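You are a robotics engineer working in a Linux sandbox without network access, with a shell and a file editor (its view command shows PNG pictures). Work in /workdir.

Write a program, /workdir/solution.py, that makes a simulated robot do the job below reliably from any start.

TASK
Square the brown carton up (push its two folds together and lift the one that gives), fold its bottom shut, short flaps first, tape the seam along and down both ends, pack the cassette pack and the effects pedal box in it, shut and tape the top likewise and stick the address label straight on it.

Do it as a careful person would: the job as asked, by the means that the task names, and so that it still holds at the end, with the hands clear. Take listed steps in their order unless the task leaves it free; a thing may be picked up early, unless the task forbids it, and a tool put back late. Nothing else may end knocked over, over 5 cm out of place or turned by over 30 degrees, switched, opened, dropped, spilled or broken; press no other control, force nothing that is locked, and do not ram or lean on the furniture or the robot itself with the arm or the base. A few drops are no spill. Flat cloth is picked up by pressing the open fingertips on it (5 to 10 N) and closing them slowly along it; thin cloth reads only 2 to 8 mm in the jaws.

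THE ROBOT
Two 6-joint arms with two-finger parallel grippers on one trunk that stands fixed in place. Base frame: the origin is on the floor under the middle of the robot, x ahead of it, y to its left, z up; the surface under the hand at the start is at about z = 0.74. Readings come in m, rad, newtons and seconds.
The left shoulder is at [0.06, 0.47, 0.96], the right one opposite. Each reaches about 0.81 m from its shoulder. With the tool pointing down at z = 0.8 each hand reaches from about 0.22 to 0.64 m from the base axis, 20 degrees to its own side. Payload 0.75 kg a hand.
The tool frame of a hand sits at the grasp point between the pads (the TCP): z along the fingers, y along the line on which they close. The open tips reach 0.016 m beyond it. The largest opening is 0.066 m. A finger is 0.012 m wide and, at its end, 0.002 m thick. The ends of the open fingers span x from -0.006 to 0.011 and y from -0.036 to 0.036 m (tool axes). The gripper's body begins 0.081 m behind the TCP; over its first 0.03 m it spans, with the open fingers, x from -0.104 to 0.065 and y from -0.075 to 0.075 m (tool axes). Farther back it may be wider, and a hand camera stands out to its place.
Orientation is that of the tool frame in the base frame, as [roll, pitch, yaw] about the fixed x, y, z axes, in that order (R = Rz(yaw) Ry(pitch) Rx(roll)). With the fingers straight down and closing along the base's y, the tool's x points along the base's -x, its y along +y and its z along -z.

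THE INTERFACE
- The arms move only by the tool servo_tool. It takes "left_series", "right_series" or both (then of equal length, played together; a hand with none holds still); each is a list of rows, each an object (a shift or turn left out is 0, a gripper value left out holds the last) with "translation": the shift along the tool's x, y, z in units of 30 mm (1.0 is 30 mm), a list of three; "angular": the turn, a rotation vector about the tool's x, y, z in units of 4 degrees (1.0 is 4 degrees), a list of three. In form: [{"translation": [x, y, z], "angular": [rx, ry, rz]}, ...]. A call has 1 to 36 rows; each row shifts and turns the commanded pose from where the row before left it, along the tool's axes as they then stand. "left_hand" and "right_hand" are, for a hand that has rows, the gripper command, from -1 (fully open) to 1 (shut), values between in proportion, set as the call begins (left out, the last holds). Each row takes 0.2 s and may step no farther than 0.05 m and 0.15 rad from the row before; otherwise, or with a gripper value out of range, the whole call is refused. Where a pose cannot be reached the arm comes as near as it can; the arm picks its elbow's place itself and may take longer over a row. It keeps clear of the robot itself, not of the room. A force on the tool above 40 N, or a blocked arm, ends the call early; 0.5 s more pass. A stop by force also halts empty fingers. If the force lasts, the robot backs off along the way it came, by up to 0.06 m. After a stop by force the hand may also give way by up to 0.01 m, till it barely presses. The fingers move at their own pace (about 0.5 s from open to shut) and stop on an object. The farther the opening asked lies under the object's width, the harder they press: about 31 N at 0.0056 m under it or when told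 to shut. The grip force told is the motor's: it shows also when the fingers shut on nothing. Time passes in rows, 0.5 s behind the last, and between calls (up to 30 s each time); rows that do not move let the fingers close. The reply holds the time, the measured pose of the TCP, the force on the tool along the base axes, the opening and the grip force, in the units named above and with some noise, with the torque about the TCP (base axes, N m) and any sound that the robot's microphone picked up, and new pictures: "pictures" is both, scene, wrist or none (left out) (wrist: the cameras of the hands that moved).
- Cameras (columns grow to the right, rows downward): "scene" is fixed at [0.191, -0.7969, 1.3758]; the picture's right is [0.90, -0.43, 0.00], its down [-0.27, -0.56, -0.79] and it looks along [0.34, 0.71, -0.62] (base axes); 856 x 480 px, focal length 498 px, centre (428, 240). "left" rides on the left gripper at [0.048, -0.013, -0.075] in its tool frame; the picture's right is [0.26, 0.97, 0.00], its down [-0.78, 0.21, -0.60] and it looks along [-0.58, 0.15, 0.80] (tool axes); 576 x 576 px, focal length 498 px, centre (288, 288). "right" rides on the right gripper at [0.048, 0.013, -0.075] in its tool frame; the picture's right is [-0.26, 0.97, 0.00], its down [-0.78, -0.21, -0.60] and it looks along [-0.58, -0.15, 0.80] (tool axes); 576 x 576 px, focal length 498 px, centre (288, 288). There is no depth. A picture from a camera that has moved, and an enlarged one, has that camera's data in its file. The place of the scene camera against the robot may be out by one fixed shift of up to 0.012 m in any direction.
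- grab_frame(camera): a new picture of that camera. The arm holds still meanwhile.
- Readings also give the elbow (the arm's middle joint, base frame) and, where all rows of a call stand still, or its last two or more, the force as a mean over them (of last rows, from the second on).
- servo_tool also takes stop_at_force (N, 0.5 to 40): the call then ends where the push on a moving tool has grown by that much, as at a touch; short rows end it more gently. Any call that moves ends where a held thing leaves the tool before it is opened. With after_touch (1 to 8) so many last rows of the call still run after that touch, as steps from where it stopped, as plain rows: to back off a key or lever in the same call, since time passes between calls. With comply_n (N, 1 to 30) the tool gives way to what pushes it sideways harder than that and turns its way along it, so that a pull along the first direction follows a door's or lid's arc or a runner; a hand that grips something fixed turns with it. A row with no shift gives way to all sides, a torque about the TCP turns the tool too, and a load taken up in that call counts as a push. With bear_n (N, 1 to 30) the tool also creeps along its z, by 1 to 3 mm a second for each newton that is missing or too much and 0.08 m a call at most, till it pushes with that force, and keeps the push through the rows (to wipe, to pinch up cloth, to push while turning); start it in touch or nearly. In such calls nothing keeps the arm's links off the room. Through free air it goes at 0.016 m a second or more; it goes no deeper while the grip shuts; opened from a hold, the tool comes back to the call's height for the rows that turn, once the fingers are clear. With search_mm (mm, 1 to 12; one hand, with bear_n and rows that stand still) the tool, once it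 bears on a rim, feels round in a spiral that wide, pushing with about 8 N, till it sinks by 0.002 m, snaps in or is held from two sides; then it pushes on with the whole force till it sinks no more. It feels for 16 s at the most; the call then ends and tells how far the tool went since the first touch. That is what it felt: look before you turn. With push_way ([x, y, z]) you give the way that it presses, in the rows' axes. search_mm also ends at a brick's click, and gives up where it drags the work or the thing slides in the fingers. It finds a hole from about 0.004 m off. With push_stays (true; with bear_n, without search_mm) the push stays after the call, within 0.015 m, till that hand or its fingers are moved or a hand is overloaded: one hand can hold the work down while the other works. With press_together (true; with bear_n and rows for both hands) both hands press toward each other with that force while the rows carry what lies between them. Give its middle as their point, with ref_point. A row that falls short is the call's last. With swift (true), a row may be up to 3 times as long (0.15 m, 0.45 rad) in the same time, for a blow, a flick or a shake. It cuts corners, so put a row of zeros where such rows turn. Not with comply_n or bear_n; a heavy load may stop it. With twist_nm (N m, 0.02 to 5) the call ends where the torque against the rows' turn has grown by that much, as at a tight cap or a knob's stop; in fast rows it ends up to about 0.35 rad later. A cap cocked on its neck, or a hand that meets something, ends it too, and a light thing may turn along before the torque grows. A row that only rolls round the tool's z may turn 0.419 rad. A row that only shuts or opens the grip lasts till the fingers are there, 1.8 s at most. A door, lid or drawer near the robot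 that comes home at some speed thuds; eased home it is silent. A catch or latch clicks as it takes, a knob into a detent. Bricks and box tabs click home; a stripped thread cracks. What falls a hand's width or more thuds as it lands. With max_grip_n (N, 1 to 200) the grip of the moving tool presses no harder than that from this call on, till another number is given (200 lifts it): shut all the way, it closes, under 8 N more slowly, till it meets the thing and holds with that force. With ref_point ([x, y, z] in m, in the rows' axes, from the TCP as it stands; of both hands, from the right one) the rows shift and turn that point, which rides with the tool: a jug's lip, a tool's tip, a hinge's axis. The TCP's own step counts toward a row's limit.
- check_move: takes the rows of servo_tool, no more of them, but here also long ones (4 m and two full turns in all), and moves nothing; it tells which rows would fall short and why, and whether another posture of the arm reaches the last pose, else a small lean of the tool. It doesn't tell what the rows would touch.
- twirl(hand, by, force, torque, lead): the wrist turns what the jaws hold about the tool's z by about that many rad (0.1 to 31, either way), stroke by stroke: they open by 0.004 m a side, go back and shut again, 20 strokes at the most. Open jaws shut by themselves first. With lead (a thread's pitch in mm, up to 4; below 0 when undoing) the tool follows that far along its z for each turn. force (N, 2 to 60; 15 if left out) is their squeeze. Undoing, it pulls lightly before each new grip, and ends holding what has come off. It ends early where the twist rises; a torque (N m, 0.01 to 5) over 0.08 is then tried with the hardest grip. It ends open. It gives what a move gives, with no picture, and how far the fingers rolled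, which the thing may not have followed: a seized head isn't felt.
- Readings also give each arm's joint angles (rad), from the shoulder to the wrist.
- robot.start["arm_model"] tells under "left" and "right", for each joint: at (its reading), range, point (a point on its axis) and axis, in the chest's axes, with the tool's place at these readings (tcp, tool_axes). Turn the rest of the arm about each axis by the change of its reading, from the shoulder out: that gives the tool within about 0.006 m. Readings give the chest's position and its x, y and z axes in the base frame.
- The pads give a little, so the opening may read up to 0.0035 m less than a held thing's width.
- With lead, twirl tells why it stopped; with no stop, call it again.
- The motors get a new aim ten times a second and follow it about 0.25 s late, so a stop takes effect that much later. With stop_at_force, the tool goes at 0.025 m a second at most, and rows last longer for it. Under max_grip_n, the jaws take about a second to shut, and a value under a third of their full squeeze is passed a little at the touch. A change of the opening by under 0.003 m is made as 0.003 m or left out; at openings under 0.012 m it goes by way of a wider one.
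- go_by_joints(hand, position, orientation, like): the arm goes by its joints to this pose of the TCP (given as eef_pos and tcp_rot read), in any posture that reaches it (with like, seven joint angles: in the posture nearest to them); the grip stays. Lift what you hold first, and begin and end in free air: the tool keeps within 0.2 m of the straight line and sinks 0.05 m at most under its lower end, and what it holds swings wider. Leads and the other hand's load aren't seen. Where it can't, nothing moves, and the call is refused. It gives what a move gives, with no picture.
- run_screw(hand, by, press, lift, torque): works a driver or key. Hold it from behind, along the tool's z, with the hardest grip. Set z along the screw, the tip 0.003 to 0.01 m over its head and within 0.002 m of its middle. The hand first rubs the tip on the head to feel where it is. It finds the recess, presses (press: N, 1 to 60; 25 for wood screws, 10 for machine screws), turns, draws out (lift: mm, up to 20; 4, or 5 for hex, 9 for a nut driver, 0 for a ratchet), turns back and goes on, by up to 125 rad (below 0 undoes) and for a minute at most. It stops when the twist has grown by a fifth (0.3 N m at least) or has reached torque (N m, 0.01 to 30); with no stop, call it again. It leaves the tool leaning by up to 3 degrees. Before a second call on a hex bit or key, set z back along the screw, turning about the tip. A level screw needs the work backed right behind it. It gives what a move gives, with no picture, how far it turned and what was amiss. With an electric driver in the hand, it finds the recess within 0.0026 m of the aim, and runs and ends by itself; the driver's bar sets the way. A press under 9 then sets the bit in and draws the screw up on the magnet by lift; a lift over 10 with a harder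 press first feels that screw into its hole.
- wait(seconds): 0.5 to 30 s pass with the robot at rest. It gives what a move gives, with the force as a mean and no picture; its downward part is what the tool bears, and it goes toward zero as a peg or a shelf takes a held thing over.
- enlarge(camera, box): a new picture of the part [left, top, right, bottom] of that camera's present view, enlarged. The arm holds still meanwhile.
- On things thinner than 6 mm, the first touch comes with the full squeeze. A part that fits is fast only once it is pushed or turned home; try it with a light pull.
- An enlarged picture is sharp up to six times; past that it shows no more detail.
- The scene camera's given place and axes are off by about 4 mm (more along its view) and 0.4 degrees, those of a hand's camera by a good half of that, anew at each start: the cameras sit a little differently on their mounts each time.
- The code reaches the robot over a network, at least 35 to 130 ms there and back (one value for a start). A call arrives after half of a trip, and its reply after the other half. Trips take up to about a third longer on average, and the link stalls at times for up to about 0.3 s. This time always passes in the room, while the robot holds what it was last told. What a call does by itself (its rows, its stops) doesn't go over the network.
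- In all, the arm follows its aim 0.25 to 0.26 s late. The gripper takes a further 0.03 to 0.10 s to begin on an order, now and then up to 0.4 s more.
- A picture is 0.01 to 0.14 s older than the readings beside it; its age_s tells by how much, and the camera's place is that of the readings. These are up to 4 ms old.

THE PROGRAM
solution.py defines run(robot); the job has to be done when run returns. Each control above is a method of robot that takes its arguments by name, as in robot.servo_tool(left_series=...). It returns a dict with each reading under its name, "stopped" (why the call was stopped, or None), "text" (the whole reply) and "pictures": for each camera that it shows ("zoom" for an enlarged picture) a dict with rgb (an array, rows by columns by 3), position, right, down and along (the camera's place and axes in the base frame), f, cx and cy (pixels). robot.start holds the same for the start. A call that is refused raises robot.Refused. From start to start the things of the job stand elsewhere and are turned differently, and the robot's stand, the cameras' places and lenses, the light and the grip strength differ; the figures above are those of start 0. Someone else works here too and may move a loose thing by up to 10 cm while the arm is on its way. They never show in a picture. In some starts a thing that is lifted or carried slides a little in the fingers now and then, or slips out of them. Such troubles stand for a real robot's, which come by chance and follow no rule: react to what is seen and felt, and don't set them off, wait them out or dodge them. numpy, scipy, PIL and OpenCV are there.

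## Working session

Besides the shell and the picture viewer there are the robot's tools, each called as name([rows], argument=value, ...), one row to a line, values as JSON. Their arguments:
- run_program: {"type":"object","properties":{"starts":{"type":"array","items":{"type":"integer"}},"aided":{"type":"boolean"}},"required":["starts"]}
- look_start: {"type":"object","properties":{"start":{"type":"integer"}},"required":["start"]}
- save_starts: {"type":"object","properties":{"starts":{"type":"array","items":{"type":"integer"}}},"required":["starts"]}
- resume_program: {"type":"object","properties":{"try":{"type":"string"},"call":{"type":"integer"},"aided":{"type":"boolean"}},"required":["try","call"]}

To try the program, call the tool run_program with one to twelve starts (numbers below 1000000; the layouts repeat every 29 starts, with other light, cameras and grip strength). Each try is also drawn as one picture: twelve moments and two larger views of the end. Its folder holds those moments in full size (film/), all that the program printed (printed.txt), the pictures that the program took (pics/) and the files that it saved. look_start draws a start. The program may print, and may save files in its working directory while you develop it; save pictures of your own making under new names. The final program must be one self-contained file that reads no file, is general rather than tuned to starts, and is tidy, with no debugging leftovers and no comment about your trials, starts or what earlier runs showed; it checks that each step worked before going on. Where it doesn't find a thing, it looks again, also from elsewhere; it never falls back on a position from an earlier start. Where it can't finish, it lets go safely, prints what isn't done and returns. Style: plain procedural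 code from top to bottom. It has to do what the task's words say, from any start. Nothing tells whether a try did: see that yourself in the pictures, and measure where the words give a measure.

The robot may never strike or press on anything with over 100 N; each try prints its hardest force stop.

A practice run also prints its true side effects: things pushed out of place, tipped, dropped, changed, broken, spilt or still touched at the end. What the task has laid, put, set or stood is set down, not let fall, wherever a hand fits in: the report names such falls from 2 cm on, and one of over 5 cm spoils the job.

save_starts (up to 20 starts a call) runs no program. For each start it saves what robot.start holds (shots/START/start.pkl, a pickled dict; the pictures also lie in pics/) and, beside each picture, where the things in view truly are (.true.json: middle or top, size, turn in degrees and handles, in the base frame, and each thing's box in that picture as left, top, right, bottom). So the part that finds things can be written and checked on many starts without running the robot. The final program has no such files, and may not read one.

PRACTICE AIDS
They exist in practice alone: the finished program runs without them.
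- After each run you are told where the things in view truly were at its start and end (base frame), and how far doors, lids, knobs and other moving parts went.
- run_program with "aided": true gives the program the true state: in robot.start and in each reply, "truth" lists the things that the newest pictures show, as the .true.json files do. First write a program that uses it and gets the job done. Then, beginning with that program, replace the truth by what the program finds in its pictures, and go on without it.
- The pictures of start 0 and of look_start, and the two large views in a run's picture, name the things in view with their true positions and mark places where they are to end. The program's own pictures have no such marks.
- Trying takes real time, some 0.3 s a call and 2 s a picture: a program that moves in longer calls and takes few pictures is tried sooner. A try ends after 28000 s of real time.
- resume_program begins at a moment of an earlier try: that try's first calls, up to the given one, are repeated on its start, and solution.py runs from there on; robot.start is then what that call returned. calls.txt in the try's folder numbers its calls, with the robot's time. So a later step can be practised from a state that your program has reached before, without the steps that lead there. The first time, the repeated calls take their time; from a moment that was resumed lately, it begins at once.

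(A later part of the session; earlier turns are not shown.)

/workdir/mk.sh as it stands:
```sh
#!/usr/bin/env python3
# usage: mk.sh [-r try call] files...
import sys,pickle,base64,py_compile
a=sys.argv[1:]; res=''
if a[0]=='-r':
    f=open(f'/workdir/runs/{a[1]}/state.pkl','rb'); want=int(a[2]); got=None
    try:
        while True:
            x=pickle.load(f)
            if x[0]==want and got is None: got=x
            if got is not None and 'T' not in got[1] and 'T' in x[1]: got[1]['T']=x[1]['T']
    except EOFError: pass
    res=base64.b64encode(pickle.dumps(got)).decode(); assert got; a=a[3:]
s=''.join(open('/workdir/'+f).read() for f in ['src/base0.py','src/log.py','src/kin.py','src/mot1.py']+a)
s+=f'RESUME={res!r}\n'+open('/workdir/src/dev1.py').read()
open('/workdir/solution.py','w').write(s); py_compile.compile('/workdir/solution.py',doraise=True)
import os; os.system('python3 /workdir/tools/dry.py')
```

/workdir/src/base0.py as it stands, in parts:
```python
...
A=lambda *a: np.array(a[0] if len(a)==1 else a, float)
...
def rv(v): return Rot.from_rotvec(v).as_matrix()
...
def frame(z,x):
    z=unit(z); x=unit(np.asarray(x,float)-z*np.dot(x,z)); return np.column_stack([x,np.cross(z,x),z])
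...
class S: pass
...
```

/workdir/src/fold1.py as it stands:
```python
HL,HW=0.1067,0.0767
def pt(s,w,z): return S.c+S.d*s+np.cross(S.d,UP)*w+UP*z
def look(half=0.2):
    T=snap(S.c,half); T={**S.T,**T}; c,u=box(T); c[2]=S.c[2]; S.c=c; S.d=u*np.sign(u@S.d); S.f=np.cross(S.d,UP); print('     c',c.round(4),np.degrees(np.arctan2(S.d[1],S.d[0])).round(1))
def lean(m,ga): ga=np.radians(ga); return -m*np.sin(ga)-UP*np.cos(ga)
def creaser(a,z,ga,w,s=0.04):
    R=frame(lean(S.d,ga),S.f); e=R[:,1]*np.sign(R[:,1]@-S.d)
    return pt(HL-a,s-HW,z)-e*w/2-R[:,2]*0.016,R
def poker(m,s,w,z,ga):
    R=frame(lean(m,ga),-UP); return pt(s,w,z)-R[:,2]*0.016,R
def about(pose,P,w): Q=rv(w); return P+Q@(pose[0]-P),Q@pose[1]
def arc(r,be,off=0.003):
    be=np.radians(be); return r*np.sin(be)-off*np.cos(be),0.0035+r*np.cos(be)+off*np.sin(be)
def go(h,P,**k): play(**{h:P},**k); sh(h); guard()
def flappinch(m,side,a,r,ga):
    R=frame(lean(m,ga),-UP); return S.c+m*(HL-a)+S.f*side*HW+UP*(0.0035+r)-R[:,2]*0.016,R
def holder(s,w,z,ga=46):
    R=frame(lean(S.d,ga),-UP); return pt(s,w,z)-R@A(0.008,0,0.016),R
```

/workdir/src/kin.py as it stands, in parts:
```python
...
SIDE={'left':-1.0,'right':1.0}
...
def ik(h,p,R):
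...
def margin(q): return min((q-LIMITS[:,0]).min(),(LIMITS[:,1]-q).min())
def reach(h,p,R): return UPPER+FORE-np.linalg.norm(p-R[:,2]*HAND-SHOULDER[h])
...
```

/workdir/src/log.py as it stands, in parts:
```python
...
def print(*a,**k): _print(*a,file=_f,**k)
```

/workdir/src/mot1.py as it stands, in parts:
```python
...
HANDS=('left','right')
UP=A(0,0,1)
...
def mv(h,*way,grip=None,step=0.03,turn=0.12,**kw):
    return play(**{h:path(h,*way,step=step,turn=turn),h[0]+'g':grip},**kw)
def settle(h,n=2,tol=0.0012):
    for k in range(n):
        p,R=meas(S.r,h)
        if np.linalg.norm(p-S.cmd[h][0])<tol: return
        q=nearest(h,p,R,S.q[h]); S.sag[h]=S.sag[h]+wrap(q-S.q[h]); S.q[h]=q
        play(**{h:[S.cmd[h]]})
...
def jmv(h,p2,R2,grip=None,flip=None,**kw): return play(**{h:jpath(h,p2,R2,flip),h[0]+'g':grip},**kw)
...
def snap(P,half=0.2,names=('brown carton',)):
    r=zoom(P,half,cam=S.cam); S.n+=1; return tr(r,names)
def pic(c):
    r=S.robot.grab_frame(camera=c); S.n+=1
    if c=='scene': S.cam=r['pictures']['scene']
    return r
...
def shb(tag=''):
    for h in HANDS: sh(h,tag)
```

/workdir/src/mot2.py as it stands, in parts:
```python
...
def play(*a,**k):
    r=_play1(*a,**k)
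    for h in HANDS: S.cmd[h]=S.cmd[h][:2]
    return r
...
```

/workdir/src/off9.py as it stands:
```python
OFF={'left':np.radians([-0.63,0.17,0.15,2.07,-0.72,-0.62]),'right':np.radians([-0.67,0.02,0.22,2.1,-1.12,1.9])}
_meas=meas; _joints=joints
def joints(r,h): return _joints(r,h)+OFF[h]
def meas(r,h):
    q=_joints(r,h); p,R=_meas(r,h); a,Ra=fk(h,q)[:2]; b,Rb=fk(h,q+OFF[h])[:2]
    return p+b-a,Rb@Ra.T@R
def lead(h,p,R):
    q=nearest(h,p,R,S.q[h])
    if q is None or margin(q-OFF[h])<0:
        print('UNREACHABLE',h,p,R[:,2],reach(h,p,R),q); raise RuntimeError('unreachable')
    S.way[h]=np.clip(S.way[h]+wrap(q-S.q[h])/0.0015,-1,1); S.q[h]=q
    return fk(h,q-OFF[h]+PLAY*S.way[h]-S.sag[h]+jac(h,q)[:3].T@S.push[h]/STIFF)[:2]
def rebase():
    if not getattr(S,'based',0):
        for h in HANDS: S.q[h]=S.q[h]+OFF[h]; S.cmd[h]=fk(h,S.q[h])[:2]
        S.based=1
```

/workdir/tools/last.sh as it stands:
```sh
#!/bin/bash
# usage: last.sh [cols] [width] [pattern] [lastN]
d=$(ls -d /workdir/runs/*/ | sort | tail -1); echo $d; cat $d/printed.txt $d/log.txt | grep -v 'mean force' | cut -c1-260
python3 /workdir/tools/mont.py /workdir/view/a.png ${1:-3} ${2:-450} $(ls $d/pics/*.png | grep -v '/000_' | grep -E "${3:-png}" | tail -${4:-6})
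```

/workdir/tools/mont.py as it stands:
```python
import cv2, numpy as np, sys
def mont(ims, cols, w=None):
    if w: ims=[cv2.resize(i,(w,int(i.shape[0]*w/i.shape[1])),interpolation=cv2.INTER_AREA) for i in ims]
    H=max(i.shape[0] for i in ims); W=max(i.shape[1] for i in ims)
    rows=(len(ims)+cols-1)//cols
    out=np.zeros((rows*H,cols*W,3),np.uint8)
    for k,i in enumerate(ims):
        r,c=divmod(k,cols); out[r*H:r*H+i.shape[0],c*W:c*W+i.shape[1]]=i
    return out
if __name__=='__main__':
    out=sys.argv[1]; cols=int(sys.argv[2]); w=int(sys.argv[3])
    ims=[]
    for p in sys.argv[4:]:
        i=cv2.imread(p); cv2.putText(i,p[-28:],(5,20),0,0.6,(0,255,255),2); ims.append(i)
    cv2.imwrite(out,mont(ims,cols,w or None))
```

View /workdir/view/a.png

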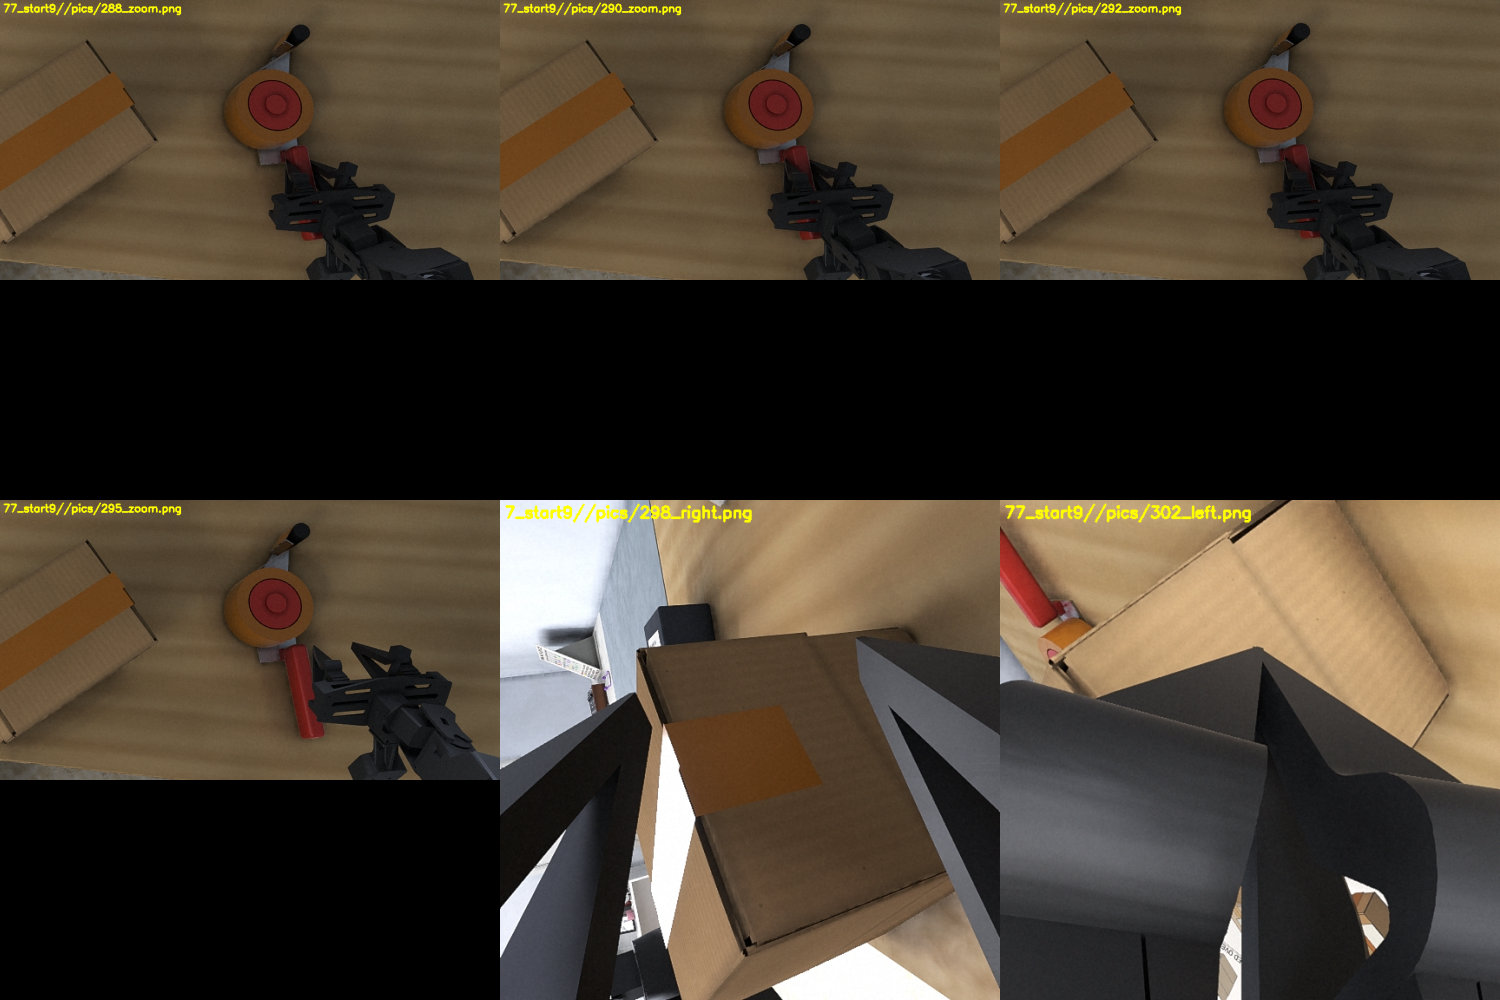

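```bash
cd /workdir; cat > src/clamp1.py <<'E'
def clamp(h,C,yaw,th,la,gap=0.0,F=0.0,up=1):
    d=dirn(yaw); inw=d*SIDE[h]; e=rv(d*np.radians(th))@UP; la=np.radians(la)
    R=frame(inw*np.cos(la)-e*np.sin(la),-e*up); tip=max((R@A(x,0,0.016) for x in (-0.006,0.008)),key=lambda t:t@inw)
    return C-inw*(0.1085+gap)-tip,R,inw*F
E
cat > tools/fplan.py <<'E'
exec(open('/workdir/tools/dev.py').read()); UP=A(0,0,1); HANDS=('left','right')
def dirn(a): return A(np.cos(np.radians(a)),np.sin(np.radians(a)),0)
exec(open('src/clamp1.py').read())
PTS=A([[0.065,0,-0.075],[-0.104,0,-0.09],[-0.104,0,-0.135],[0.025,0.075,-0.08],[0.025,-0.075,-0.08],[-0.025,0.075,-0.08],[-0.025,-0.075,-0.08]])
LA=np.arange(-50,51,5)
def dp(h,K,up):
    st=None
    for C,y,th in K:
        cur=[]
        for la in LA:
            p,R,_=clamp(h,C,y,th,la,up=up)
            z=(p+PTS@R.T)[:,2].min()
            for q in ik(h,p,R):
                sc=min(margin(q),reach(h,p,R)*15,abs(q[4])*0.8,(z-(0.80 if h=='left' else 0.77))*10)
                if sc<=0: continue
                if st is None: cur.append((sc,la,q,[la],[q])); continue
                c=[s for s in st if abs(s[1]-la)<=5 and np.abs(s[2]-q).max()<0.4]
                if c:
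                    b=max(c,key=lambda s:(round(min(s[0],sc),2),-np.abs(np.diff(s[3]+[la])).sum())); cur.append((min(b[0],sc),la,q,b[3]+[la],b[4]+[q]))
        st=cur
        if not st: return None
    return max(st,key=lambda s:(round(s[0],2),-np.abs(np.diff(s[3])).sum()))
for C1,y1 in ((A(0.43,-0.12,0.92),100),(A(0.42,-0.15,0.92),115),(A(0.42,-0.13,0.92),129)):
  for sg in (1,-1):
    C0=A(0.455,-0.135,0.853); C2=A(0.45,-0.13,0.805)
    K=[(C0,129,0),(C1,y1,0),(C1,y1,sg*60),(C1,y1,sg*120),(C1,y1,sg*180),(C2,129,sg*180)]
    K=[tuple(x+(y-x)*t for x,y in zip(a,b)) for a,b in zip(K,K[1:]) for t in np.arange(8)/8]+[K[-1]]
    for h in HANDS:
      for up in (1,-1):
        b=dp(h,K,up)
        if b: print(y1,sg,h,up,round(b[0],2),b[3][::4],np.degrees(b[4][0][3:]).round(),np.degrees(b[4][-1][3:]).round())
E
python3 tools/fplan.py | sed 's/np.int64//g; s/[()]//g'
```

```text
100 1 right 1 0.21 [50, 30, 10, -10, -30, -50, -50, -50, -50, -50, -50] [  36.   95. -118.] [36. 89. 59.]
100 1 right -1 0.18 [50, 30, 10, 0, -15, -35, -50, -50, -50, -50, -50] [-144.  -95. -118.] [-144.  -89.   59.]
100 -1 right 1 0.18 [50, 30, 10, 0, 0, 0, -5, -20, -40, -50, -50] [-144.  -95.   62.] [-144.  -89. -121.]
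100 -1 right -1 0.21 [50, 30, 10, -10, -15, -20, -35, -50, -50, -50, -50] [36. 95. 62.] [  36.   89. -121.]
115 1 left -1 0.01 [45, 40, 20, 0, -20, -25, -25, -25, -25, -40, -45] [ 36.  11. 138.] [ 70.   7. -77.]
115 1 right 1 0.21 [50, 30, 10, -10, -30, -50, -50, -50, -50, -50, -50] [  36.   95. -118.] [36. 89. 59.]
115 -1 left -1 0.01 [45, 40, 20, 0, -20, -40, -45, -45, -45, -45, -45] [-144.  -11.  -42.] [ 70.   7. -77.]
115 -1 right -1 0.21 [50, 30, 10, 0, 0, -5, -10, -25, -45, -50, -50] [36. 95. 62.] [  36.   89. -121.]
129 1 left 1 0.14 [25, 10, -10, -20, -25, -45, -45, -45, -45, -50, -50] [-21. -26.  15.] [-151.  -12.  -36.]
129 1 left -1 0.16 [35, 20, 5, -5, -25, -45, -50, -50, -50, -50, -50] [134.  11.  40.] [ 29.  12. -35.]
129 1 right 1 0.11 [45, 25, 5, 0, -20, -40, -45, -45, -45, -45, -45] [  40.   98. -118.] [40. 93. 58.]
129 -1 left 1 0.05 [25, 10, -10, -20, -25, -30, -30, -30, -45, -50, -50] [-21. -26.  15.] [ 29.  12. 144.]
129 -1 left -1 0.09 [50, 50, 45, 35, 15, -5, -25, -25, -25, -30, -40] [-162.  -19.  -24.] [-51. -10.  44.]
129 -1 right -1 0.11 [50, 35, 15, 0, 0, 0, 0, 0, -20, -40, -40] [36. 95. 62.] [  44.   96. -122.]
```

```bash
cd /workdir; tail -3 runs/077_start9/calls.txt | cut -c1-150; cat > exp/fl1.py <<'E'
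def tail(C,yaw,gap=0.0,F=0.0):
    d=dirn(yaw); R=frame(lean(dirn(yaw+25),58),-UP)
    tip=max((R@A(x,y,0.016) for x in (-0.006,0.008) for y in (-0.002,0.002)),key=lambda t:-t@d)
    return C+d*(0.1085+gap)-tip,R,-d*F
def run(robot):
    S.ang=dict(A=90); look(); y0=np.degrees(np.arctan2(S.d[1],S.d[0])); C0=pt(0,0,0); C0[2]=0.853
    S.at={h:A(0,0,0.016) for h in HANDS}
    jmv('right',*clamp('right',C0+UP*0.08,y0,0,45,0.04)[:2],grip=-1,flip=0); mv('right',clamp('right',C0,y0,0,45,0.012)[:2],step=0.015); settle('right')
    jmv('left',*tail(C0+UP*0.08,y0,0.04)[:2],grip=1); mv('left',tail(C0,y0,0.012)[:2],step=0.015); settle('left'); print(np.degrees(S.q['left']).round(),np.degrees(S.q['right']).round())
    S.ang=None
    def do(K,n):
        P=[[a+(b-a)*t for a,b in zip(K[i],K[i+1])] for i in range(len(K)-1) for t in np.arange(1,n+1)/n]
        play(left=[tail(C,y,g,F) for C,y,th,la,g,F in P],right=[clamp('right',C,y,th,la,g,F) for C,y,th,la,g,F in P]); shb(); print(np.degrees(S.q['left']).round(),np.degrees(S.q['right']).round()); snap(K[-1][0],0.25)
    C1=A(0.42,-0.15,0.92); C2=A(0.45,-0.13,0.805); F=8
    K=[(C0,y0,0,45,0.012,0),(C0,y0,0,45,0,0),(C0,y0,0,45,0,F),(C0+UP*0.03,y0,0,45,0,F),(C1,115,0,30,0,F),(C1,115,60,10,0,F),(C1,115,120,-15,0,F),(C1,115,180,-35,0,F),(C2+UP*0.03,130,180,-45,0,F),(C2,130,180,-45,0,F),(C2,130,180,-45,0,0),(C2,130,180,-45,0.02,0)]
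    do(K[0:3],4); do(K[2:4],6); do(K[3:5],12); do(K[4:6],16); do(K[5:7],16); do(K[6:8],16); do(K[7:9],14); do(K[8:10],8); do(K[9:12],4)
E
./mk.sh -r 077_start9 263 src/off9.py src/mot2.py src/fold0.py src/fold1.py src/gun0.py src/clamp1.py exp/fl1.py
```

```text
261 536.8 s servo_tool
262 536.9 s grab_frame
263 538.3 s servo_tool
DRY FAIL []
     c [ 0.4625 -0.143   0.913 ] 129.0
  File "<string>", line 390, in run
  File "<string>", line 361, in run
IndexError: list index out of range
```

```bash
cd /workdir; sed -i "s/clamp('right',C0+UP\*0.08,y0,0,45,0.04)/clamp('right',C0+UP*0.08-S.f*0.05,y0,0,48,0.025)/; s/mv('right',clamp('right',C0,y0,0,45,0.012)/mv('right',clamp('right',C0-S.f*0.03,y0,0,48,0.02)[:2],clamp('right',C0,y0,0,45,0.012)/" exp/fl1.py
./mk.sh -r 077_start9 263 src/off9.py src/mot2.py src/fold0.py src/fold1.py src/gun0.py src/clamp1.py exp/fl1.py
```

```text
dry ok
[ -70.   39.   91.   89.   36. -116.] [  11.   61.   38.   40.  102. -117.] [ -69.   41.   88.   87.   36. -113.] [  12.   59.   42.   40.  100. -118.] [ -69.   37.   87.   82.   36. -106.] [  12.   57.   40.   40.  103. -115.] [ -67.   27.   98.   89.   22. -104.] [   6.   36.   82.   55.   91. -124.] [ -67.   27.   98.   89.   22. -104.] [  4.  51.  72.  69. 111. -68.] [ -67.   27.   98.   89.   22. -104.] [  2.  40.  93.  78.  92. -15.] [ -67.   27.   98.   89.   22. -104.] [ 7. 34. 83. 51. 88. 58.] [ -71.   41.   92.   91.   37. -120.] [14. 59. 46. 40. 97. 60.] [ -71.   45.   91.   95.   38. -125.] [14. 62. 46. 39. 94. 58.] [ -72.   43.   96.   98.   39. -130.] [12. 65. 40. 39. 98. 59.]
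```

resume_program(try="077_start9", call=263, aided=true)

```text
start 9: the program ran to its end; ended at 583 s after 26 calls; force stops 1, the hardest at 40 N; side effects: none; picture: runs/078_start9/film.png
truly, at the start (base frame, m): brown carton middle [0.49, -0.055, 0.742], turned -90.0 degrees; cassette pack middle [0.548, 0.108, 0.775], turned 164.0 degrees; brown carton inside top [0.445, -0.055, 0.818], turned -90.0 degrees; effects pedal box middle [0.387, 0.18, 0.764], turned -94.0 degrees; address label middle [0.62, 0.24, 0.815], turned -90.0 degrees; brown carton back bottom flap middle [0.401, -0.205, 0.751], turned to 0.0 degrees (shut 90.0, open 0.0); brown carton front bottom flap middle [0.401, -0.055, 0.742], turned to 0.0 degrees (shut 90.0, open 0.0); brown carton back wall middle [0.49, -0.205, 0.751], turned to 178.0 degrees (shut 90.0, open 0.0); brown carton left bottom flap middle [0.405, -0.025, 0.748], turned to 0.0 degrees (shut 90.0, open 0.0); brown carton left wall middle [0.49, -0.025, 0.748], turned to 2.0 degrees (shut 90.0, open 0.0); brown carton back top flap middle [0.579, -0.205, 0.751], turned to 0.0 degrees (shut 90.0, open 0.0); brown carton front top flap middle [0.579, -0.055, 0.742], turned to 0.0 degrees (shut 90.0, open 0.0); brown carton left top flap middle [0.575, -0.025, 0.748], turned to 0.0 degrees (shut 90.0, open 0.0); label feeder middle [0.646, 0.24, 0.777], turned -90.0 degrees; red tape gun middle [0.529, -0.486, 0.769], turned 10.0 degrees
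truly, at the end (base frame, m): brown carton middle [0.478, -0.119, 0.866], turned 123.0 degrees; cassette pack middle [0.551, 0.159, 0.775], turned 172.0 degrees; brown carton inside top [0.414, -0.161, 0.911], turned 123.0 degrees; effects pedal box middle [0.387, 0.18, 0.764], turned -94.0 degrees; address label middle [0.62, 0.24, 0.815], turned -90.0 degrees; brown carton right top flap middle [0.354, -0.071, 0.781], turned to 1.2 degrees (shut 90.0, open 0.0); brown carton right wall middle [0.354, -0.07, 0.866], turned to 88.5 degrees (shut 90.0, open 0.0); brown carton left wall middle [0.471, -0.249, 0.866], turned to 88.5 degrees (shut 90.0, open 0.0); brown carton left top flap middle [0.471, -0.25, 0.781], turned to -0.6 degrees (shut 90.0, open 0.0); brown carton right bottom flap middle [0.374, -0.103, 0.913], turned to 89.9 degrees (shut 90.0, open 0.0); brown carton left bottom flap middle [0.451, -0.217, 0.913], turned to 89.9 degrees (shut 90.0, open 0.0); brown carton front top flap middle [0.474, -0.122, 0.778], turned to 6.5 degrees (shut 90.0, open 0.0); brown carton front bottom flap middle [0.446, -0.14, 0.917], turned to 90.2 degrees (shut 90.0, open 0.0); brown carton back wall middle [0.347, -0.2, 0.866], turned to 91.5 degrees (shut 90.0, open 0.0); brown carton back bottom flap middle [0.379, -0.179, 0.917], turned to 90.2 degrees (shut 90.0, open 0.0); red tape gun middle [0.532, -0.488, 0.769], turned 11.0 degrees
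truly, parts that move: brown carton back bottom flap turns from 90 (shut) to 0 (open) degrees: 0 at the start, 0 to 90.3 on the way, 90.2 at the end; brown carton front bottom flap turns from 90 (shut) to 0 (open) degrees: 0 at the start, 0 to 90.3 on the way, 90.2 at the end; brown carton back wall turns from 90 (shut) to 0 (open) degrees: 178 at the start, 91.5 to 178 on the way, 91.5 at the end; brown carton left bottom flap turns from 90 (shut) to 0 (open) degrees: 0 at the start, 0 to 90 on the way, 89.9 at the end; brown carton left wall turns from 90 (shut) to 0 (open) degrees: 2 at the start, 2 to 88.5 on the way, 88.5 at the end; brown carton back top flap turns from 90 (shut) to 0 (open) degrees: 0 at the start, -1.7 to 1.5 on the way, -0.2 at the end; brown carton front top flap turns from 90 (shut) to 0 (open) degrees: 0 at the start, 0 to 6.5 on the way, 6.5 at the end; brown carton left top flap turns from 90 (shut) to 0 (open) degrees: 0 at the start, -0.6 to 0 on the way, -0.6 at the end
```

```bash
cd /workdir; tools/last.sh 3 500 png 9
```

```text
/workdir/runs/078_start9/
   T[264]: brown carton [0.523, -0.096, 0.866] yaw 129.0 tilt 90 | bb=90 bw=92 fb=90 lb=90 lw=88 rb=90 rt=-0 rw=88 
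     c [ 0.4625 -0.143   0.913 ] 129.0
[ -70.   39.   91.   89.   36. -116.] [  11.   61.   38.   40.  102. -117.]
[272]  l p [ 0.38  -0.051  0.858] err [ 0.3 -1.4  1.9] [ 0.1 -0.2 -0.3] F [-7.1, 10.6, 1.5] w 0.0 25.4
[272]  r p [ 0.538 -0.239  0.852] err [-3.1  0.5 -8.5] [ 0.3  1.2 -0. ] F [16.6, -2.6, -2.1] w 0.0656 0.0
[ -69.   41.   88.   87.   36. -113.] [  12.   59.   42.   40.  100. -118.]
   T[273]: brown carton [0.521, -0.095, 0.866] yaw 130.0 tilt 90 | bb=90 bw=92 fb=90 lb=90 lw=88 rb=90 rt=-0 rw=88 
[274]  l p [ 0.381 -0.051  0.883] err [ 0.9 -1.1 -3.4] [ 0.1 -0.2 -0.4] F [-1.5, 1.2, -2.8] w 0.0 26.0
[274]  r p [ 0.539 -0.238  0.885] err [-1.7  1.3 -5. ] [ 0.5  1.  -0.1] F [2.1, -4.8, -3.4] w 0.0656 0.1
[ -69.   37.   87.   82.   36. -106.] [  12.   57.   40.   40.  103. -115.]
   T[275]: brown carton [0.521, -0.095, 0.866] yaw 130.0 tilt 90 | bb=90 bw=92 fb=90 lb=90 lw=88 rb=90 rt=-0 rw=88 
[276]  l p [ 0.363 -0.041  0.919] err [ 0.3 -1.8 -4. ] [ 0.5  0.  -0.4] F [0.8, -4.1, -2.4] w 0.0 25.7
[276]  r p [ 0.472 -0.262  0.918] err [-0.8  1.9 -4.4] [0.4 0.8 0.1] F [9.9, -2.7, -2.7] w 0.0656 0.1
[ -67.   27.   98.   89.   22. -104.] [   6.   36.   82.   55.   91. -124.]
   T[277]: brown carton [0.516, -0.105, 0.866] yaw 117.0 tilt 90 | bb=90 bt=1 bw=92 fb=90 lb=90 lw=88 rb=90 rt=-0 rw=88 
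[278]  l p [ 0.362 -0.041  0.921] err [-0.2 -1.8 -2.4] [ 0.4 -0.2 -0.6] F [0.7, -1.8, -2.2] w 0.0 26.0
[278]  r p [ 0.471 -0.263  0.92 ] err [0.  1.7 1.8] [ 0.6 -0.2  0. ] F [2.8, -2.6, 2.2] w 0.0655 0.0
[ -67.   27.   98.   89.   22. -104.] [  4.  51.  72.  69. 111. -68.]
   T[279]: brown carton [0.516, -0.101, 0.866] yaw 118.0 tilt 90 | bb=90 bt=2 bw=92 fb=90 lb=90 lw=88 rb=90 rt=-0 rw=88 
[280]  l p [ 0.363 -0.04   0.922] err [ 0.4 -0.9 -1.7] [ 0.4 -0.1 -0.6] F [-0.2, -0.6, -1.4] w 0.0 25.6
[280]  r p [ 0.473 -0.262  0.911] err [-3.3  1.1 -7.1] [-0.1  0.7  0.6] F [7.1, -2.8, -4.4] w 0.0658 0.4
[ -67.   27.   98.   89.   22. -104.] [  2.  40.  93.  78.  92. -15.]
   T[281]: brown carton [0.511, -0.114, 0.867] yaw 113.0 tilt 90 | bb=90 bt=1 bw=92 fb=90 lb=90 lw=88 rb=90 rt=-0 rw=88 
[282]  l p [ 0.363 -0.04   0.923] err [ 0.5 -0.8 -0.8] [ 0.4 -0.2 -0.5] F [0.7, -1.8, -1.3] w 0.0 25.7
[282]  r p [ 0.471 -0.258  0.927] err [-2.1  6.5  4.6] [1.  0.1 0.2] F [-7.5, -1.8, 3.2] w 0.0656 0.0
[ -67.   27.   98.   89.   22. -104.] [ 7. 34. 83. 51. 88. 58.]
   T[283]: brown carton [0.507, -0.122, 0.866] yaw 109.0 tilt 90 | bb=90 bt=1 bw=92 fb=90 lb=90 lw=88 rb=90 rt=-0 rw=88 
[284]  l p [ 0.368 -0.039  0.843] err [ 2.3 -0.8  4.6] [-0.2 -0.6 -0. ] F [-2.4, 8.8, 2.3] w 0.0 25.4
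[284]  r p [ 0.548 -0.224  0.914] err [17.2  2.1 73.1] [ 7.5 -7.1 -0.9] F [-8.0, -12.5, 36.8] w 0.066 1.4
[ -71.   41.   92.   91.   37. -120.] [14. 59. 46. 40. 97. 60.]
   T[285]: brown carton [0.526, -0.095, 0.862] yaw 119.0 tilt 88 | bb=90 bt=-2 bw=92 fb=90 lb=90 lw=88 rb=90 rt=1 rw=88 
STOPPED stopped in row 2 (right hand): the force on the tool passed its limit at 40 N (the reading
[286]  l p [ 0.368 -0.039  0.843] err [0. 0. 0.] [0. 0. 0.] F [-1.5, 0.8, -0.1] w 0.0 25.2
[286]  r p [ 0.549 -0.223  0.915] err [0. 0. 0.] [0. 0. 0.] F [4.1, -0.2, 0.6] w 0.0658 0.0
[ -71.   41.   91.   91.   38. -120.] [12. 53. 45. 45. 97. 57.]
   T[287]: brown carton [0.514, -0.098, 0.866] yaw 120.0 tilt 90 | bb=90 bt=-1 bw=92 fb=90 lb=90 lw=88 rb=90 rt=1 rw=88 
[288]  l p [ 0.355 -0.025  0.816] err [ 1.7 -2.   7.4] [-0.5 -0.7  0. ] F [2.7, -6.9, -3.8] w 0.0 26.0
[288]  r p [ 0.546 -0.243  0.823] err [ 2.5 -1.1 12.8] [-0.1 -1.2  0.1] F [-11.6, -2.2, 1.4] w 0.0656 0.0
[ -72.   43.   96.   98.   39. -130.] [12. 65. 40. 39. 98. 59.]
   T[289]: brown carton [0.478, -0.119, 0.866] yaw 123.0 tilt 90 | bb=90 bw=92 fb=90 lb=90 lw=88 rb=90 rt=1 rw=88 
```

View /workdir/view/a.png

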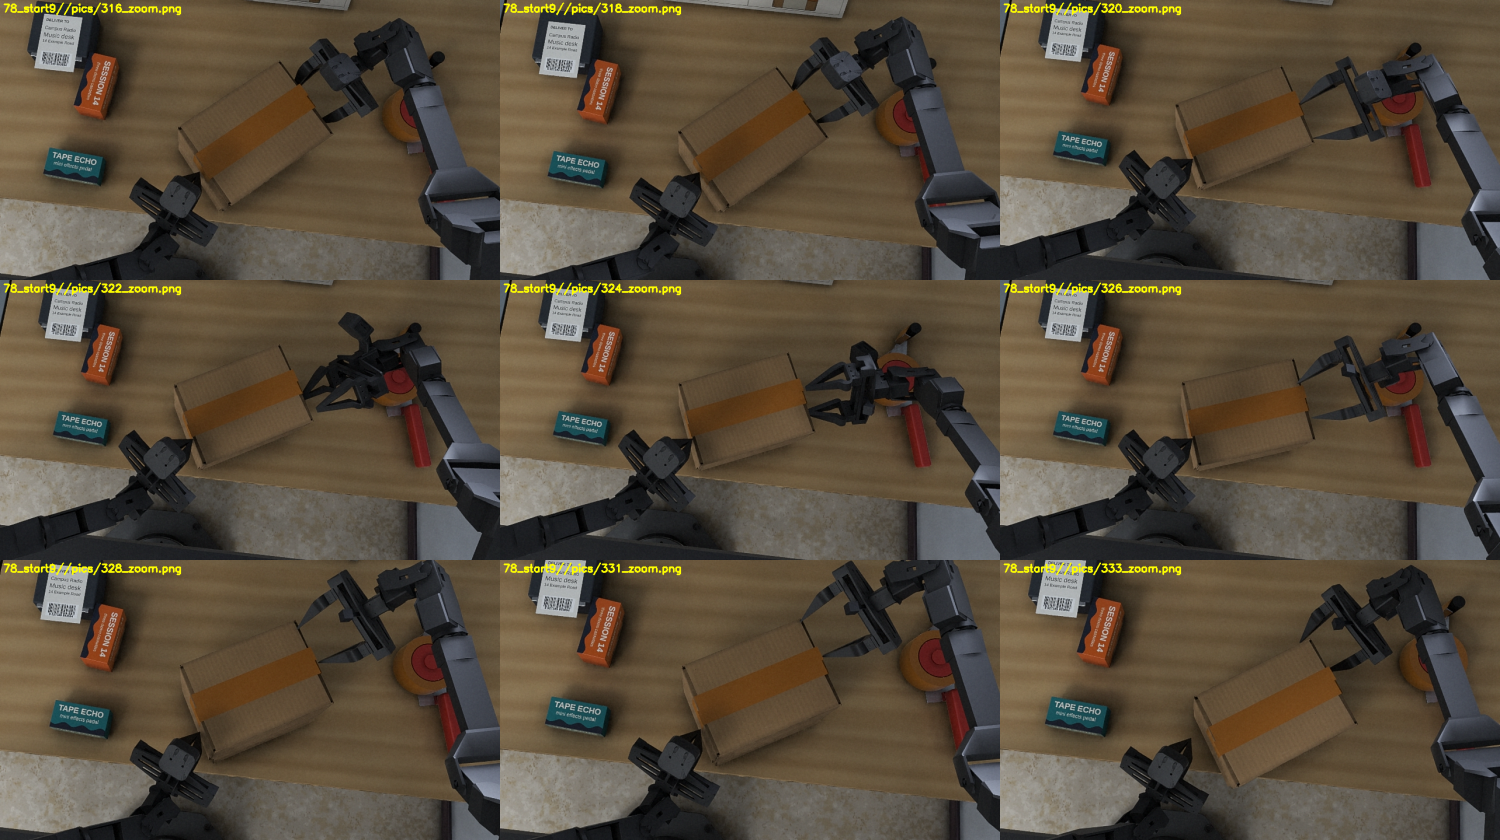

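```bash
cd /workdir; cat exp/c1.py exp/c2.py; grep -l "squeeze(u" runs/*/solution.py | tr '\n' ' '; for d in $(grep -l "  squeeze(u" runs/*/solution.py); do echo $d; cut -c1-170 $(dirname $d)/log.txt | head -24; done
```

```text
def run(robot):
    for h in HANDS: S.cmd[h]=meas(S.r,h); S.q[h]=joints(S.r,h)
    c=A(0.497,-0.042,0.84); a=np.radians(-89); u=A(np.cos(a),np.sin(a),0); q=np.pi/4
    jboth(lambda h:clamp(h,c+UP*0.1,u,0.14,-q,0.8),lg=-1,rg=-1); mboth(lambda h:clamp(h,c,u,0.125,-q,0.8)); settle('left'); settle('right'); print(S.q)
    mboth(lambda h:clamp(h,c,u,0.107,-q,0.8),step=0.005); shb()
    squeeze(u,4); shb(); snap(c)
    c2=A(0.44,-0.15,0.84); u2=A(0,-1,0)
    both(lambda h,t:clamp(h,c+(c2-c)*t+UP*0.02*np.sin(np.pi*t),u2,0.107,-q,0.8),np.linspace(0,1,14)[1:]); shb(); snap(c2)
    squeeze(u,0)
    mboth(lambda h:clamp(h,c2,u2,0.135,-q,0.8),step=0.008); T=snap(c2)
    c,u=cpose(T); c[2]=0.74+0.077
    mboth(lambda h:clamp(h,c,u,0.13,-q)); settle('left'); settle('right'); mboth(lambda h:clamp(h,c,u,0.107,-q),step=0.005)
    squeeze(u,4); shb()
    mboth(lambda h:clamp(h,c+UP*0.085,u,0.107,-q),step=0.01); shb(); snap(c)
    both(lambda h,t:clamp(h,c+UP*0.085,u,0.107,t),np.linspace(-q,q,19)[1:]); shb(); snap(c); print(S.q)
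    mboth(lambda h:clamp(h,c+UP*0.048,u,0.107,q),step=0.005); shb()
    squeeze(u,0)
    mboth(lambda h:clamp(h,c+UP*0.048,u,0.135,q),step=0.006); snap(c)
def run(robot):
    q=np.pi/4
    T=snap(A(0.46,-0.147,0.8)); c,u=cpose(T); c[2]=0.74+0.077; c=c+u*0.008
    mboth(lambda h:clamp(h,c,u,0.13,-q)); settle('left'); settle('right'); shb('pre')
    for half in (0.110,0.104,0.098):
        mboth(lambda h:clamp(h,c,u,half,-q),step=0.005); shb(half)
    squeeze(u,5); shb('sq'); snap(c)
    mboth(lambda h:clamp(h,c+UP*0.085,u,0.098,-q),step=0.01); shb(); snap(c)
    both(lambda h,t:clamp(h,c+UP*0.085,u,0.098,t),np.linspace(-q,q,19)[1:]); shb(); snap(c); print(S.q)
runs/029_start9/solution.py runs/030_start9/solution.py runs/031_start9/solution.py runs/033_start9/solution.py runs/034_start9/solution.py runs/035_start9/solution.py runs/036_start9/solution.py runs/037_start9/solution.py runs/038_start9/solution.py runs/039_start9/solution.py runs/040_start9/solution.py runs/041_start9/solution.py runs/042_start9/solution.py runs/043_start9/solution.py runs/044_start9/solution.py runs/045_start9/solution.py runs/046_start9/solution.py runs/047_start9/solution.py runs/048_start9/solution.py runs/049_start9/solution.py runs/052_start9/solution.py runs/053_start9/solution.py runs/054_start9/solution.py runs/055_start9/solution.py runs/056_start9/solution.py runs/057_start9/solution.py runs/058_start9/solution.py runs/059_start9/solution.py runs/029_start9/solution.py
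   text: ['right hand out of reach, approached as far as the arm can: row 3 (row 3: joint 6 at its end (1 is at the shoulder); short by 0.007 m and 0.14 rad)']
   text: ['right hand out of reach, approached as far as the arm can: row 1 (row 1: joint 6 at its end (1 is at the shoulder); short by 0.014 m and 0.017 rad)']
   text: ['left hand out of reach, approached as far as the arm can: row 20 (row 20: joint 4 at its end (1 is at the shoulder); short by 0.014 m and 0.105 rad)']
   text: ['right hand out of reach, approached as far as the arm can: row 11 (row 11: joint 4 at its end (1 is at the shoulder); short by 0.021 m and 0.14 rad)']
   text: ['right hand out of reach, approached as far as the arm can: row 1 (row 1: joint 4 at its end (1 is at the shoulder); short by 0.013 m and 0.122 rad)']
{'left': array([-0.6193,  0.5754,  1.8891, -2.4665,  0.4265,  0.4907]), 'right': array([ 0.4074,  0.5065,  2.0373,  2.1891,  0.5874, -0.4012])}
   text: ['left hand out of reach, approached as far as the arm can: row 2 (row 2: the arm is stretched; short by 0.005 m and 0.0 rad)']
[79]  l p [0.461 0.186 1.593] err [-29.9 104.3 748.7] [-58.8 -55.8  24.7] F [-3.8, 3.2, 2.6] w 0.066 0.1
[79]  r p [ 0.538 -0.324  1.115] err [  42.7 -158.3  270.7] [122.9  66.9 -40.5] F [5.2, 1.9, -0.8] w 0.066 0.0
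[80]  l p [0.458 0.183 1.594] err [-33.2 101.4 750.3] [-58.9 -56.3  23.6] F [-1.0, 1.9, 1.3] w 0.066 0.1
[80]  r p [ 0.536 -0.325  1.113] err [  41.2 -158.7  268.7] [122.8  66.9 -40.8] F [5.5, 1.4, -1.3] w 0.066 0.1
   T[81]: brown carton [0.497, -0.042, 0.742] yaw -89.0 tilt 0 | bb=2 bt=-1 bw=87 rb=-0 rt=-0 rw=93 
   text: ['right hand out of reach, approached as far as the arm can: row 1 (row 1: joint 4 at its end (1 is at the shoulder); short by 0.013 m and 0.017 rad)']
[82]  l p [0.466 0.149 1.566] err [ 29.9 175.  722.3] [-56.6 -51.8  21.1] F [5.7, -5.1, -0.8] w 0.066 0.1
[82]  r p [ 0.534 -0.319  1.119] err [ 98.6 -44.7 274.4] [122.9  65.9 -38.5] F [-4.4, -1.4, 0.7] w 0.066 0.0
   T[83]: brown carton [0.497, -0.042, 0.742] yaw -89.0 tilt 0 | bb=2 bt=-1 bw=87 rb=-0 rt=-0 rw=93 
   T[86]: brown carton [0.497, -0.042, 0.742] yaw -89.0 tilt 0 | bb=2 bt=-1 bw=87 rb=-0 rt=-0 rw=93 
   text: ['left hand out of reach, approached as far as the arm can: row 3 (row 3: the arm is stretched; short by 0.005 m and 0.0 rad)']
   text: ['left hand out of reach, approached as far as the arm can: row 12 (row 12: joint 6 at its end (1 is at the shoulder); short by 0.028 m and 0.14 rad)']
   text: ['left hand out of reach, approached as far as the arm can: row 1 (row 1: joint 6 at its end (1 is at the shoulder); short by 0.035 m and 0.122 rad)']
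   text: ['right hand out of reach, approached as far as the arm can: row 4 (row 4: joint 6 at its end (1 is at the shoulder); short by 0.007 m and 0.052 rad)']
[93]  l p [0.135 0.314 1.605] err [-357.7  232.   785.6] [ -19.4 -120.4   70.8] F [0.9, -4.3, 6.4] w 0.066 0.0
[93]  r p [ 0.427 -0.546  1.154] err [ -69.5 -379.9  334.5] [  10.4   54.5 -103. ] F [-5.0, 1.5, -3.6] w 0.066 0.1
   text: ['left hand out of reach, approached as far as the arm can: row 5 (row 5: joint 4 at its end (1 is at the shoulder); short by 0.012 m and 0.052 rad)', 'right han
runs/030_start9/solution.py
{'left': array([-0.6193,  0.5754,  1.8891, -2.4665,  0.4265,  0.4907]), 'right': array([ 0.4074,  0.5065,  2.0373,  2.1891,  0.5874, -0.4012])}
[79]  l p [0.492 0.082 0.843] err [ 1.4  0.1 -0.9] [ 0.1  0.2 -0.2] F [-4.0, 4.3, 2.1] w 0.066 0.1
[79]  r p [ 0.493 -0.166  0.844] err [-1.8 -0.1 -0.5] [-0.2  0.  -0.3] F [-3.5, -2.8, 2.1] w 0.066 0.1
[80]  l p [0.494 0.082 0.844] err [ 3.1 -0.2 -0.2] [ 0.2 -0.4  0. ] F [-2.6, 7.2, 2.6] w 0.066 0.1
[80]  r p [ 0.494 -0.165  0.844] err [-0.9  0.6  0. ] [-0.4 -0.3  0.1] F [-3.8, -6.2, 2.4] w 0.066 0.0
   T[81]: brown carton [0.497, -0.042, 0.742] yaw -89.0 tilt 0 | bb=2 bt=-1 bw=95 fb=-0 ft=0 lb=0 lt=1 lw=85 rb=-0 rt=-0 rw=85 
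[82]  l p [ 0.441 -0.026  0.845] err [4.9 0.6 1.2] [-0.  -0.6 -0.1] F [-3.6, 10.8, 1.4] w 0.066 0.0
[82]  r p [ 0.435 -0.272  0.845] err [-1.1  2.4  0.9] [-0.4 -0.2  0.6] F [1.0, -2.4, 2.2] w 0.066 0.2
   T[83]: brown carton [0.46, -0.146, 0.745] yaw -88.0 tilt 2 | bb=2 bt=-1 bw=97 fb=0 ft=0 lb=0 lt=1 lw=83 rb=-0 rt=-0 rw=83 
   T[86]: brown carton [0.46, -0.147, 0.742] yaw -88.0 tilt 0 | bb=2 bt=-1 bw=96 fb=0 ft=0 lb=0 lt=1 lw=84 rb=-0 rt=-0 rw=84 
[90]  l p [ 0.456 -0.022  0.817] err [ 2.4  0.5 -2.9] [0.2 0.3 0.1] F [-4.0, 8.4, 2.2] w 0.066 0.0
[90]  r p [ 0.463 -0.271  0.82 ] err [1.3 0.8 0.2] [ 0.1 -0.6  0.1] F [0.7, -3.9, -0.6] w 0.066 0.0
[91]  l p [ 0.454 -0.024  0.903] err [ 0.8 -1.7 -1.5] [ 0.1 -0.2 -0.4] F [0.0, 3.9, -3.6] w 0.066 0.0
[91]  r p [ 0.461 -0.271  0.908] err [-0.7  0.6  3.4] [-0.  -0.5  0.5] F [-0.2, -2.8, -3.7] w 0.066 0.0
   T[92]: brown carton [0.463, -0.144, 0.753] yaw -86.0 tilt 6 | bb=2 bt=-1 bw=100 fb=0 ft=0 lb=0 lt=1 lw=80 rb=-0 rt=-0 rw=80 
[93]  l p [ 0.461 -0.021  0.902] err [ 3.2  1.2 -3. ] [ 0.7 -0.   0.3] F [-10.8, 10.4, 1.5] w 0.066 0.2
[93]  r p [ 0.468 -0.271  0.904] err [ 1.3  0.5 -0.7] [ 0.3 -0.9 -0.6] F [-8.0, -2.8, 0.3] w 0.066 0.1
   T[94]: brown carton [0.447, -0.136, 0.762] yaw -95.0 tilt 11 | bb=2 bt=-1 bw=106 fb=0 ft=0 lb=0 lt=1 lw=74 rb=-0 rt=0 rw=74 
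{'left': array([-0.6058,  1.0555,  0.7323, -1.1503,  1.3563, -2.3344]), 'right': array([0.0887, 0.7251, 1.3833, 0.9538, 1.6851, 1.7952])}
[95]  l p [ 0.462 -0.022  0.867] err [ 3.6  0.4 -0.7] [0.1 0.1 0.5] F [3.0, 0.4, 2.4] w 0.066 0.1
[95]  r p [ 0.468 -0.271  0.867] err [ 1.3 -0.  -0.7] [ 0.  -0.7 -0.5] F [-1.2, -1.7, 1.1] w 0.066 0.0
   T[98]: brown carton [0.456, -0.135, 0.742] yaw -90.0 tilt 0 | bb=2 bt=-1 bw=96 fb=0 ft=0 lb=0 lt=1 lw=84 rb=-0 rt=0 rw=84 
runs/031_start9/solution.py
   T[87]: brown carton [0.46, -0.147, 0.742] yaw -88.0 tilt 0 | bb=2 bt=-1 bw=96 fb=0 ft=0 lb=0 lt=1 lw=84 rb=-0 rt=-0 rw=84 
[91] pre l p [ 0.454 -0.008  0.819] err [ 1.  -0.9 -0.5] [-0.1  0.  -0.2] F [-3.6, 3.1, 3.2] w 0.066 0.1
[91] pre r p [ 0.463 -0.302  0.821] err [0.4 0.5 1.2] [-0.1 -0.4 -0. ] F [1.4, -0.1, 1.7] w 0.066 0.0
[92] 0.11 l p [ 0.455 -0.027  0.818] err [ 1.4  0.9 -2. ] [-0.2  0.1 -0.1] F [-3.2, 6.2, 2.5] w 0.066 0.1
[92] 0.11 r p [ 0.461 -0.282  0.818] err [-1.6  0.  -1.4] [-0.1  0.2  0. ] F [-1.8, -1.5, 1.6] w 0.066 0.1
[93] 0.104 l p [ 0.457 -0.03   0.816] err [ 3.8  3.2 -3.6] [-0.1  0.2  0.1] F [-4.3, 7.6, 2.8] w 0.066 0.0
[93] 0.104 r p [ 0.462 -0.28   0.818] err [-0.5 -3.  -1.7] [-0.2 -0.  -0.3] F [-3.3, -3.0, 2.4] w 0.066 0.1
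[94] 0.098 l p [ 0.459 -0.037  0.816] err [ 5.3  2.9 -3.3] [0.1 0.  0.1] F [-3.1, 7.4, 2.5] w 0.066 0.0
[94] 0.098 r p [ 0.462 -0.273  0.818] err [-0.  -2.3 -1.7] [-0.3 -0.2 -0.2] F [-4.0, -1.7, 2.3] w 0.066 0.1
[95] sq l p [ 0.454 -0.043  0.819] err [ 0.4 -3.4 -0.8] [-0.5  0.2 -0.4] F [-3.4, 6.1, 1.7] w 0.066 0.0
[95] sq r p [ 0.46  -0.268  0.818] err [-1.4  3.  -1.2] [-0.  -0.1  0.1] F [-1.8, -1.6, 1.8] w 0.066 0.1
   T[96]: brown carton [0.47, -0.154, 0.775] yaw -80.0 tilt 19 | bb=2 bt=-1 bw=119 fb=0 ft=0 lb=0 lt=1 lw=61 rb=-0 rt=-0 rw=61 
[97]  l p [ 0.451 -0.047  0.904] err [-3.  -7.1 -0.1] [-0.6 -0.2 -1. ] F [0.8, 0.9, -2.6] w 0.066 0.1
[97]  r p [ 0.457 -0.266  0.905] err [-4.7  4.9  0.9] [-0.  -0.5  1. ] F [0.5, -0.5, -4.6] w 0.066 0.0
   T[98]: brown carton [0.469, -0.164, 0.819] yaw -81.0 tilt 33 | bb=2 bt=-1 bw=120 fb=0 ft=0 lb=0 lt=1 lw=60 rb=-0 rt=-0 rw=60 
[99]  l p [ 0.457 -0.041  0.905] err [-1.5 -1.7  0.3] [ 0.3  0.  -0.4] F [-11.0, 10.1, 2.8] w 0.0655 0.0
[99]  r p [ 0.466 -0.265  0.904] err [-0.7  5.3 -0.9] [ 0.6 -0.7 -0.3] F [-7.5, -1.3, 0.5] w 0.066 0.0
   T[100]: brown carton [0.486, -0.194, 0.834] yaw -80.0 tilt 61 | bb=1 bt=-1 bw=119 fb=0 ft=0 lb=0 lt=1 lw=61 rb=-0 rt=-0 rw=61 
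{'left': array([-0.6287,  1.13  ,  0.5837, -1.1381,  1.3664, -2.4129]), 'right': array([0.0907, 0.7252, 1.383 , 0.9549, 1.6838, 1.7963])}
```

```bash
cd /workdir; cat > exp/fl2.py <<'E'
def tail(C,yaw,gap=0.0,F=0.0):
    d=dirn(yaw); R=frame(lean(dirn(yaw+25),58),-UP)
    tip=max((R@A(x,y,0.016) for x in (-0.006,0.008) for y in (-0.002,0.002)),key=lambda t:-t@d)
    return C+d*(0.1085+gap)-tip,R,-d*F
def do(K,n):
    P=[[a+(b-a)*t for a,b in zip(K[i],K[i+1])] for i in range(len(K)-1) for t in np.arange(1,n+1)/n]
    play(left=[tail(C,y,g,F) for C,y,th,la,g,F in P],right=[clamp('right',C,y,th,la,g,F) for C,y,th,la,g,F in P]); shb(); snap(K[-1][0],0.25)
def run(robot):
    y0=129; C0=pt(0,0,0); C0[2]=0.853
    k=lambda z,F:(C0+UP*z,y0,0,45,0,F)
    F0=8
    for F in (11,15,20):
        do([k(0,F0),k(0,F),k(0.015,F)],5); pic('left'); pic('right'); do([k(0.015,F),k(0,F)],5); F0=F
E
./mk.sh -r 078_start9 273 src/off9.py src/mot2.py src/fold0.py src/fold1.py src/gun0.py src/clamp1.py exp/fl2.py
```

```text
dry ok
```

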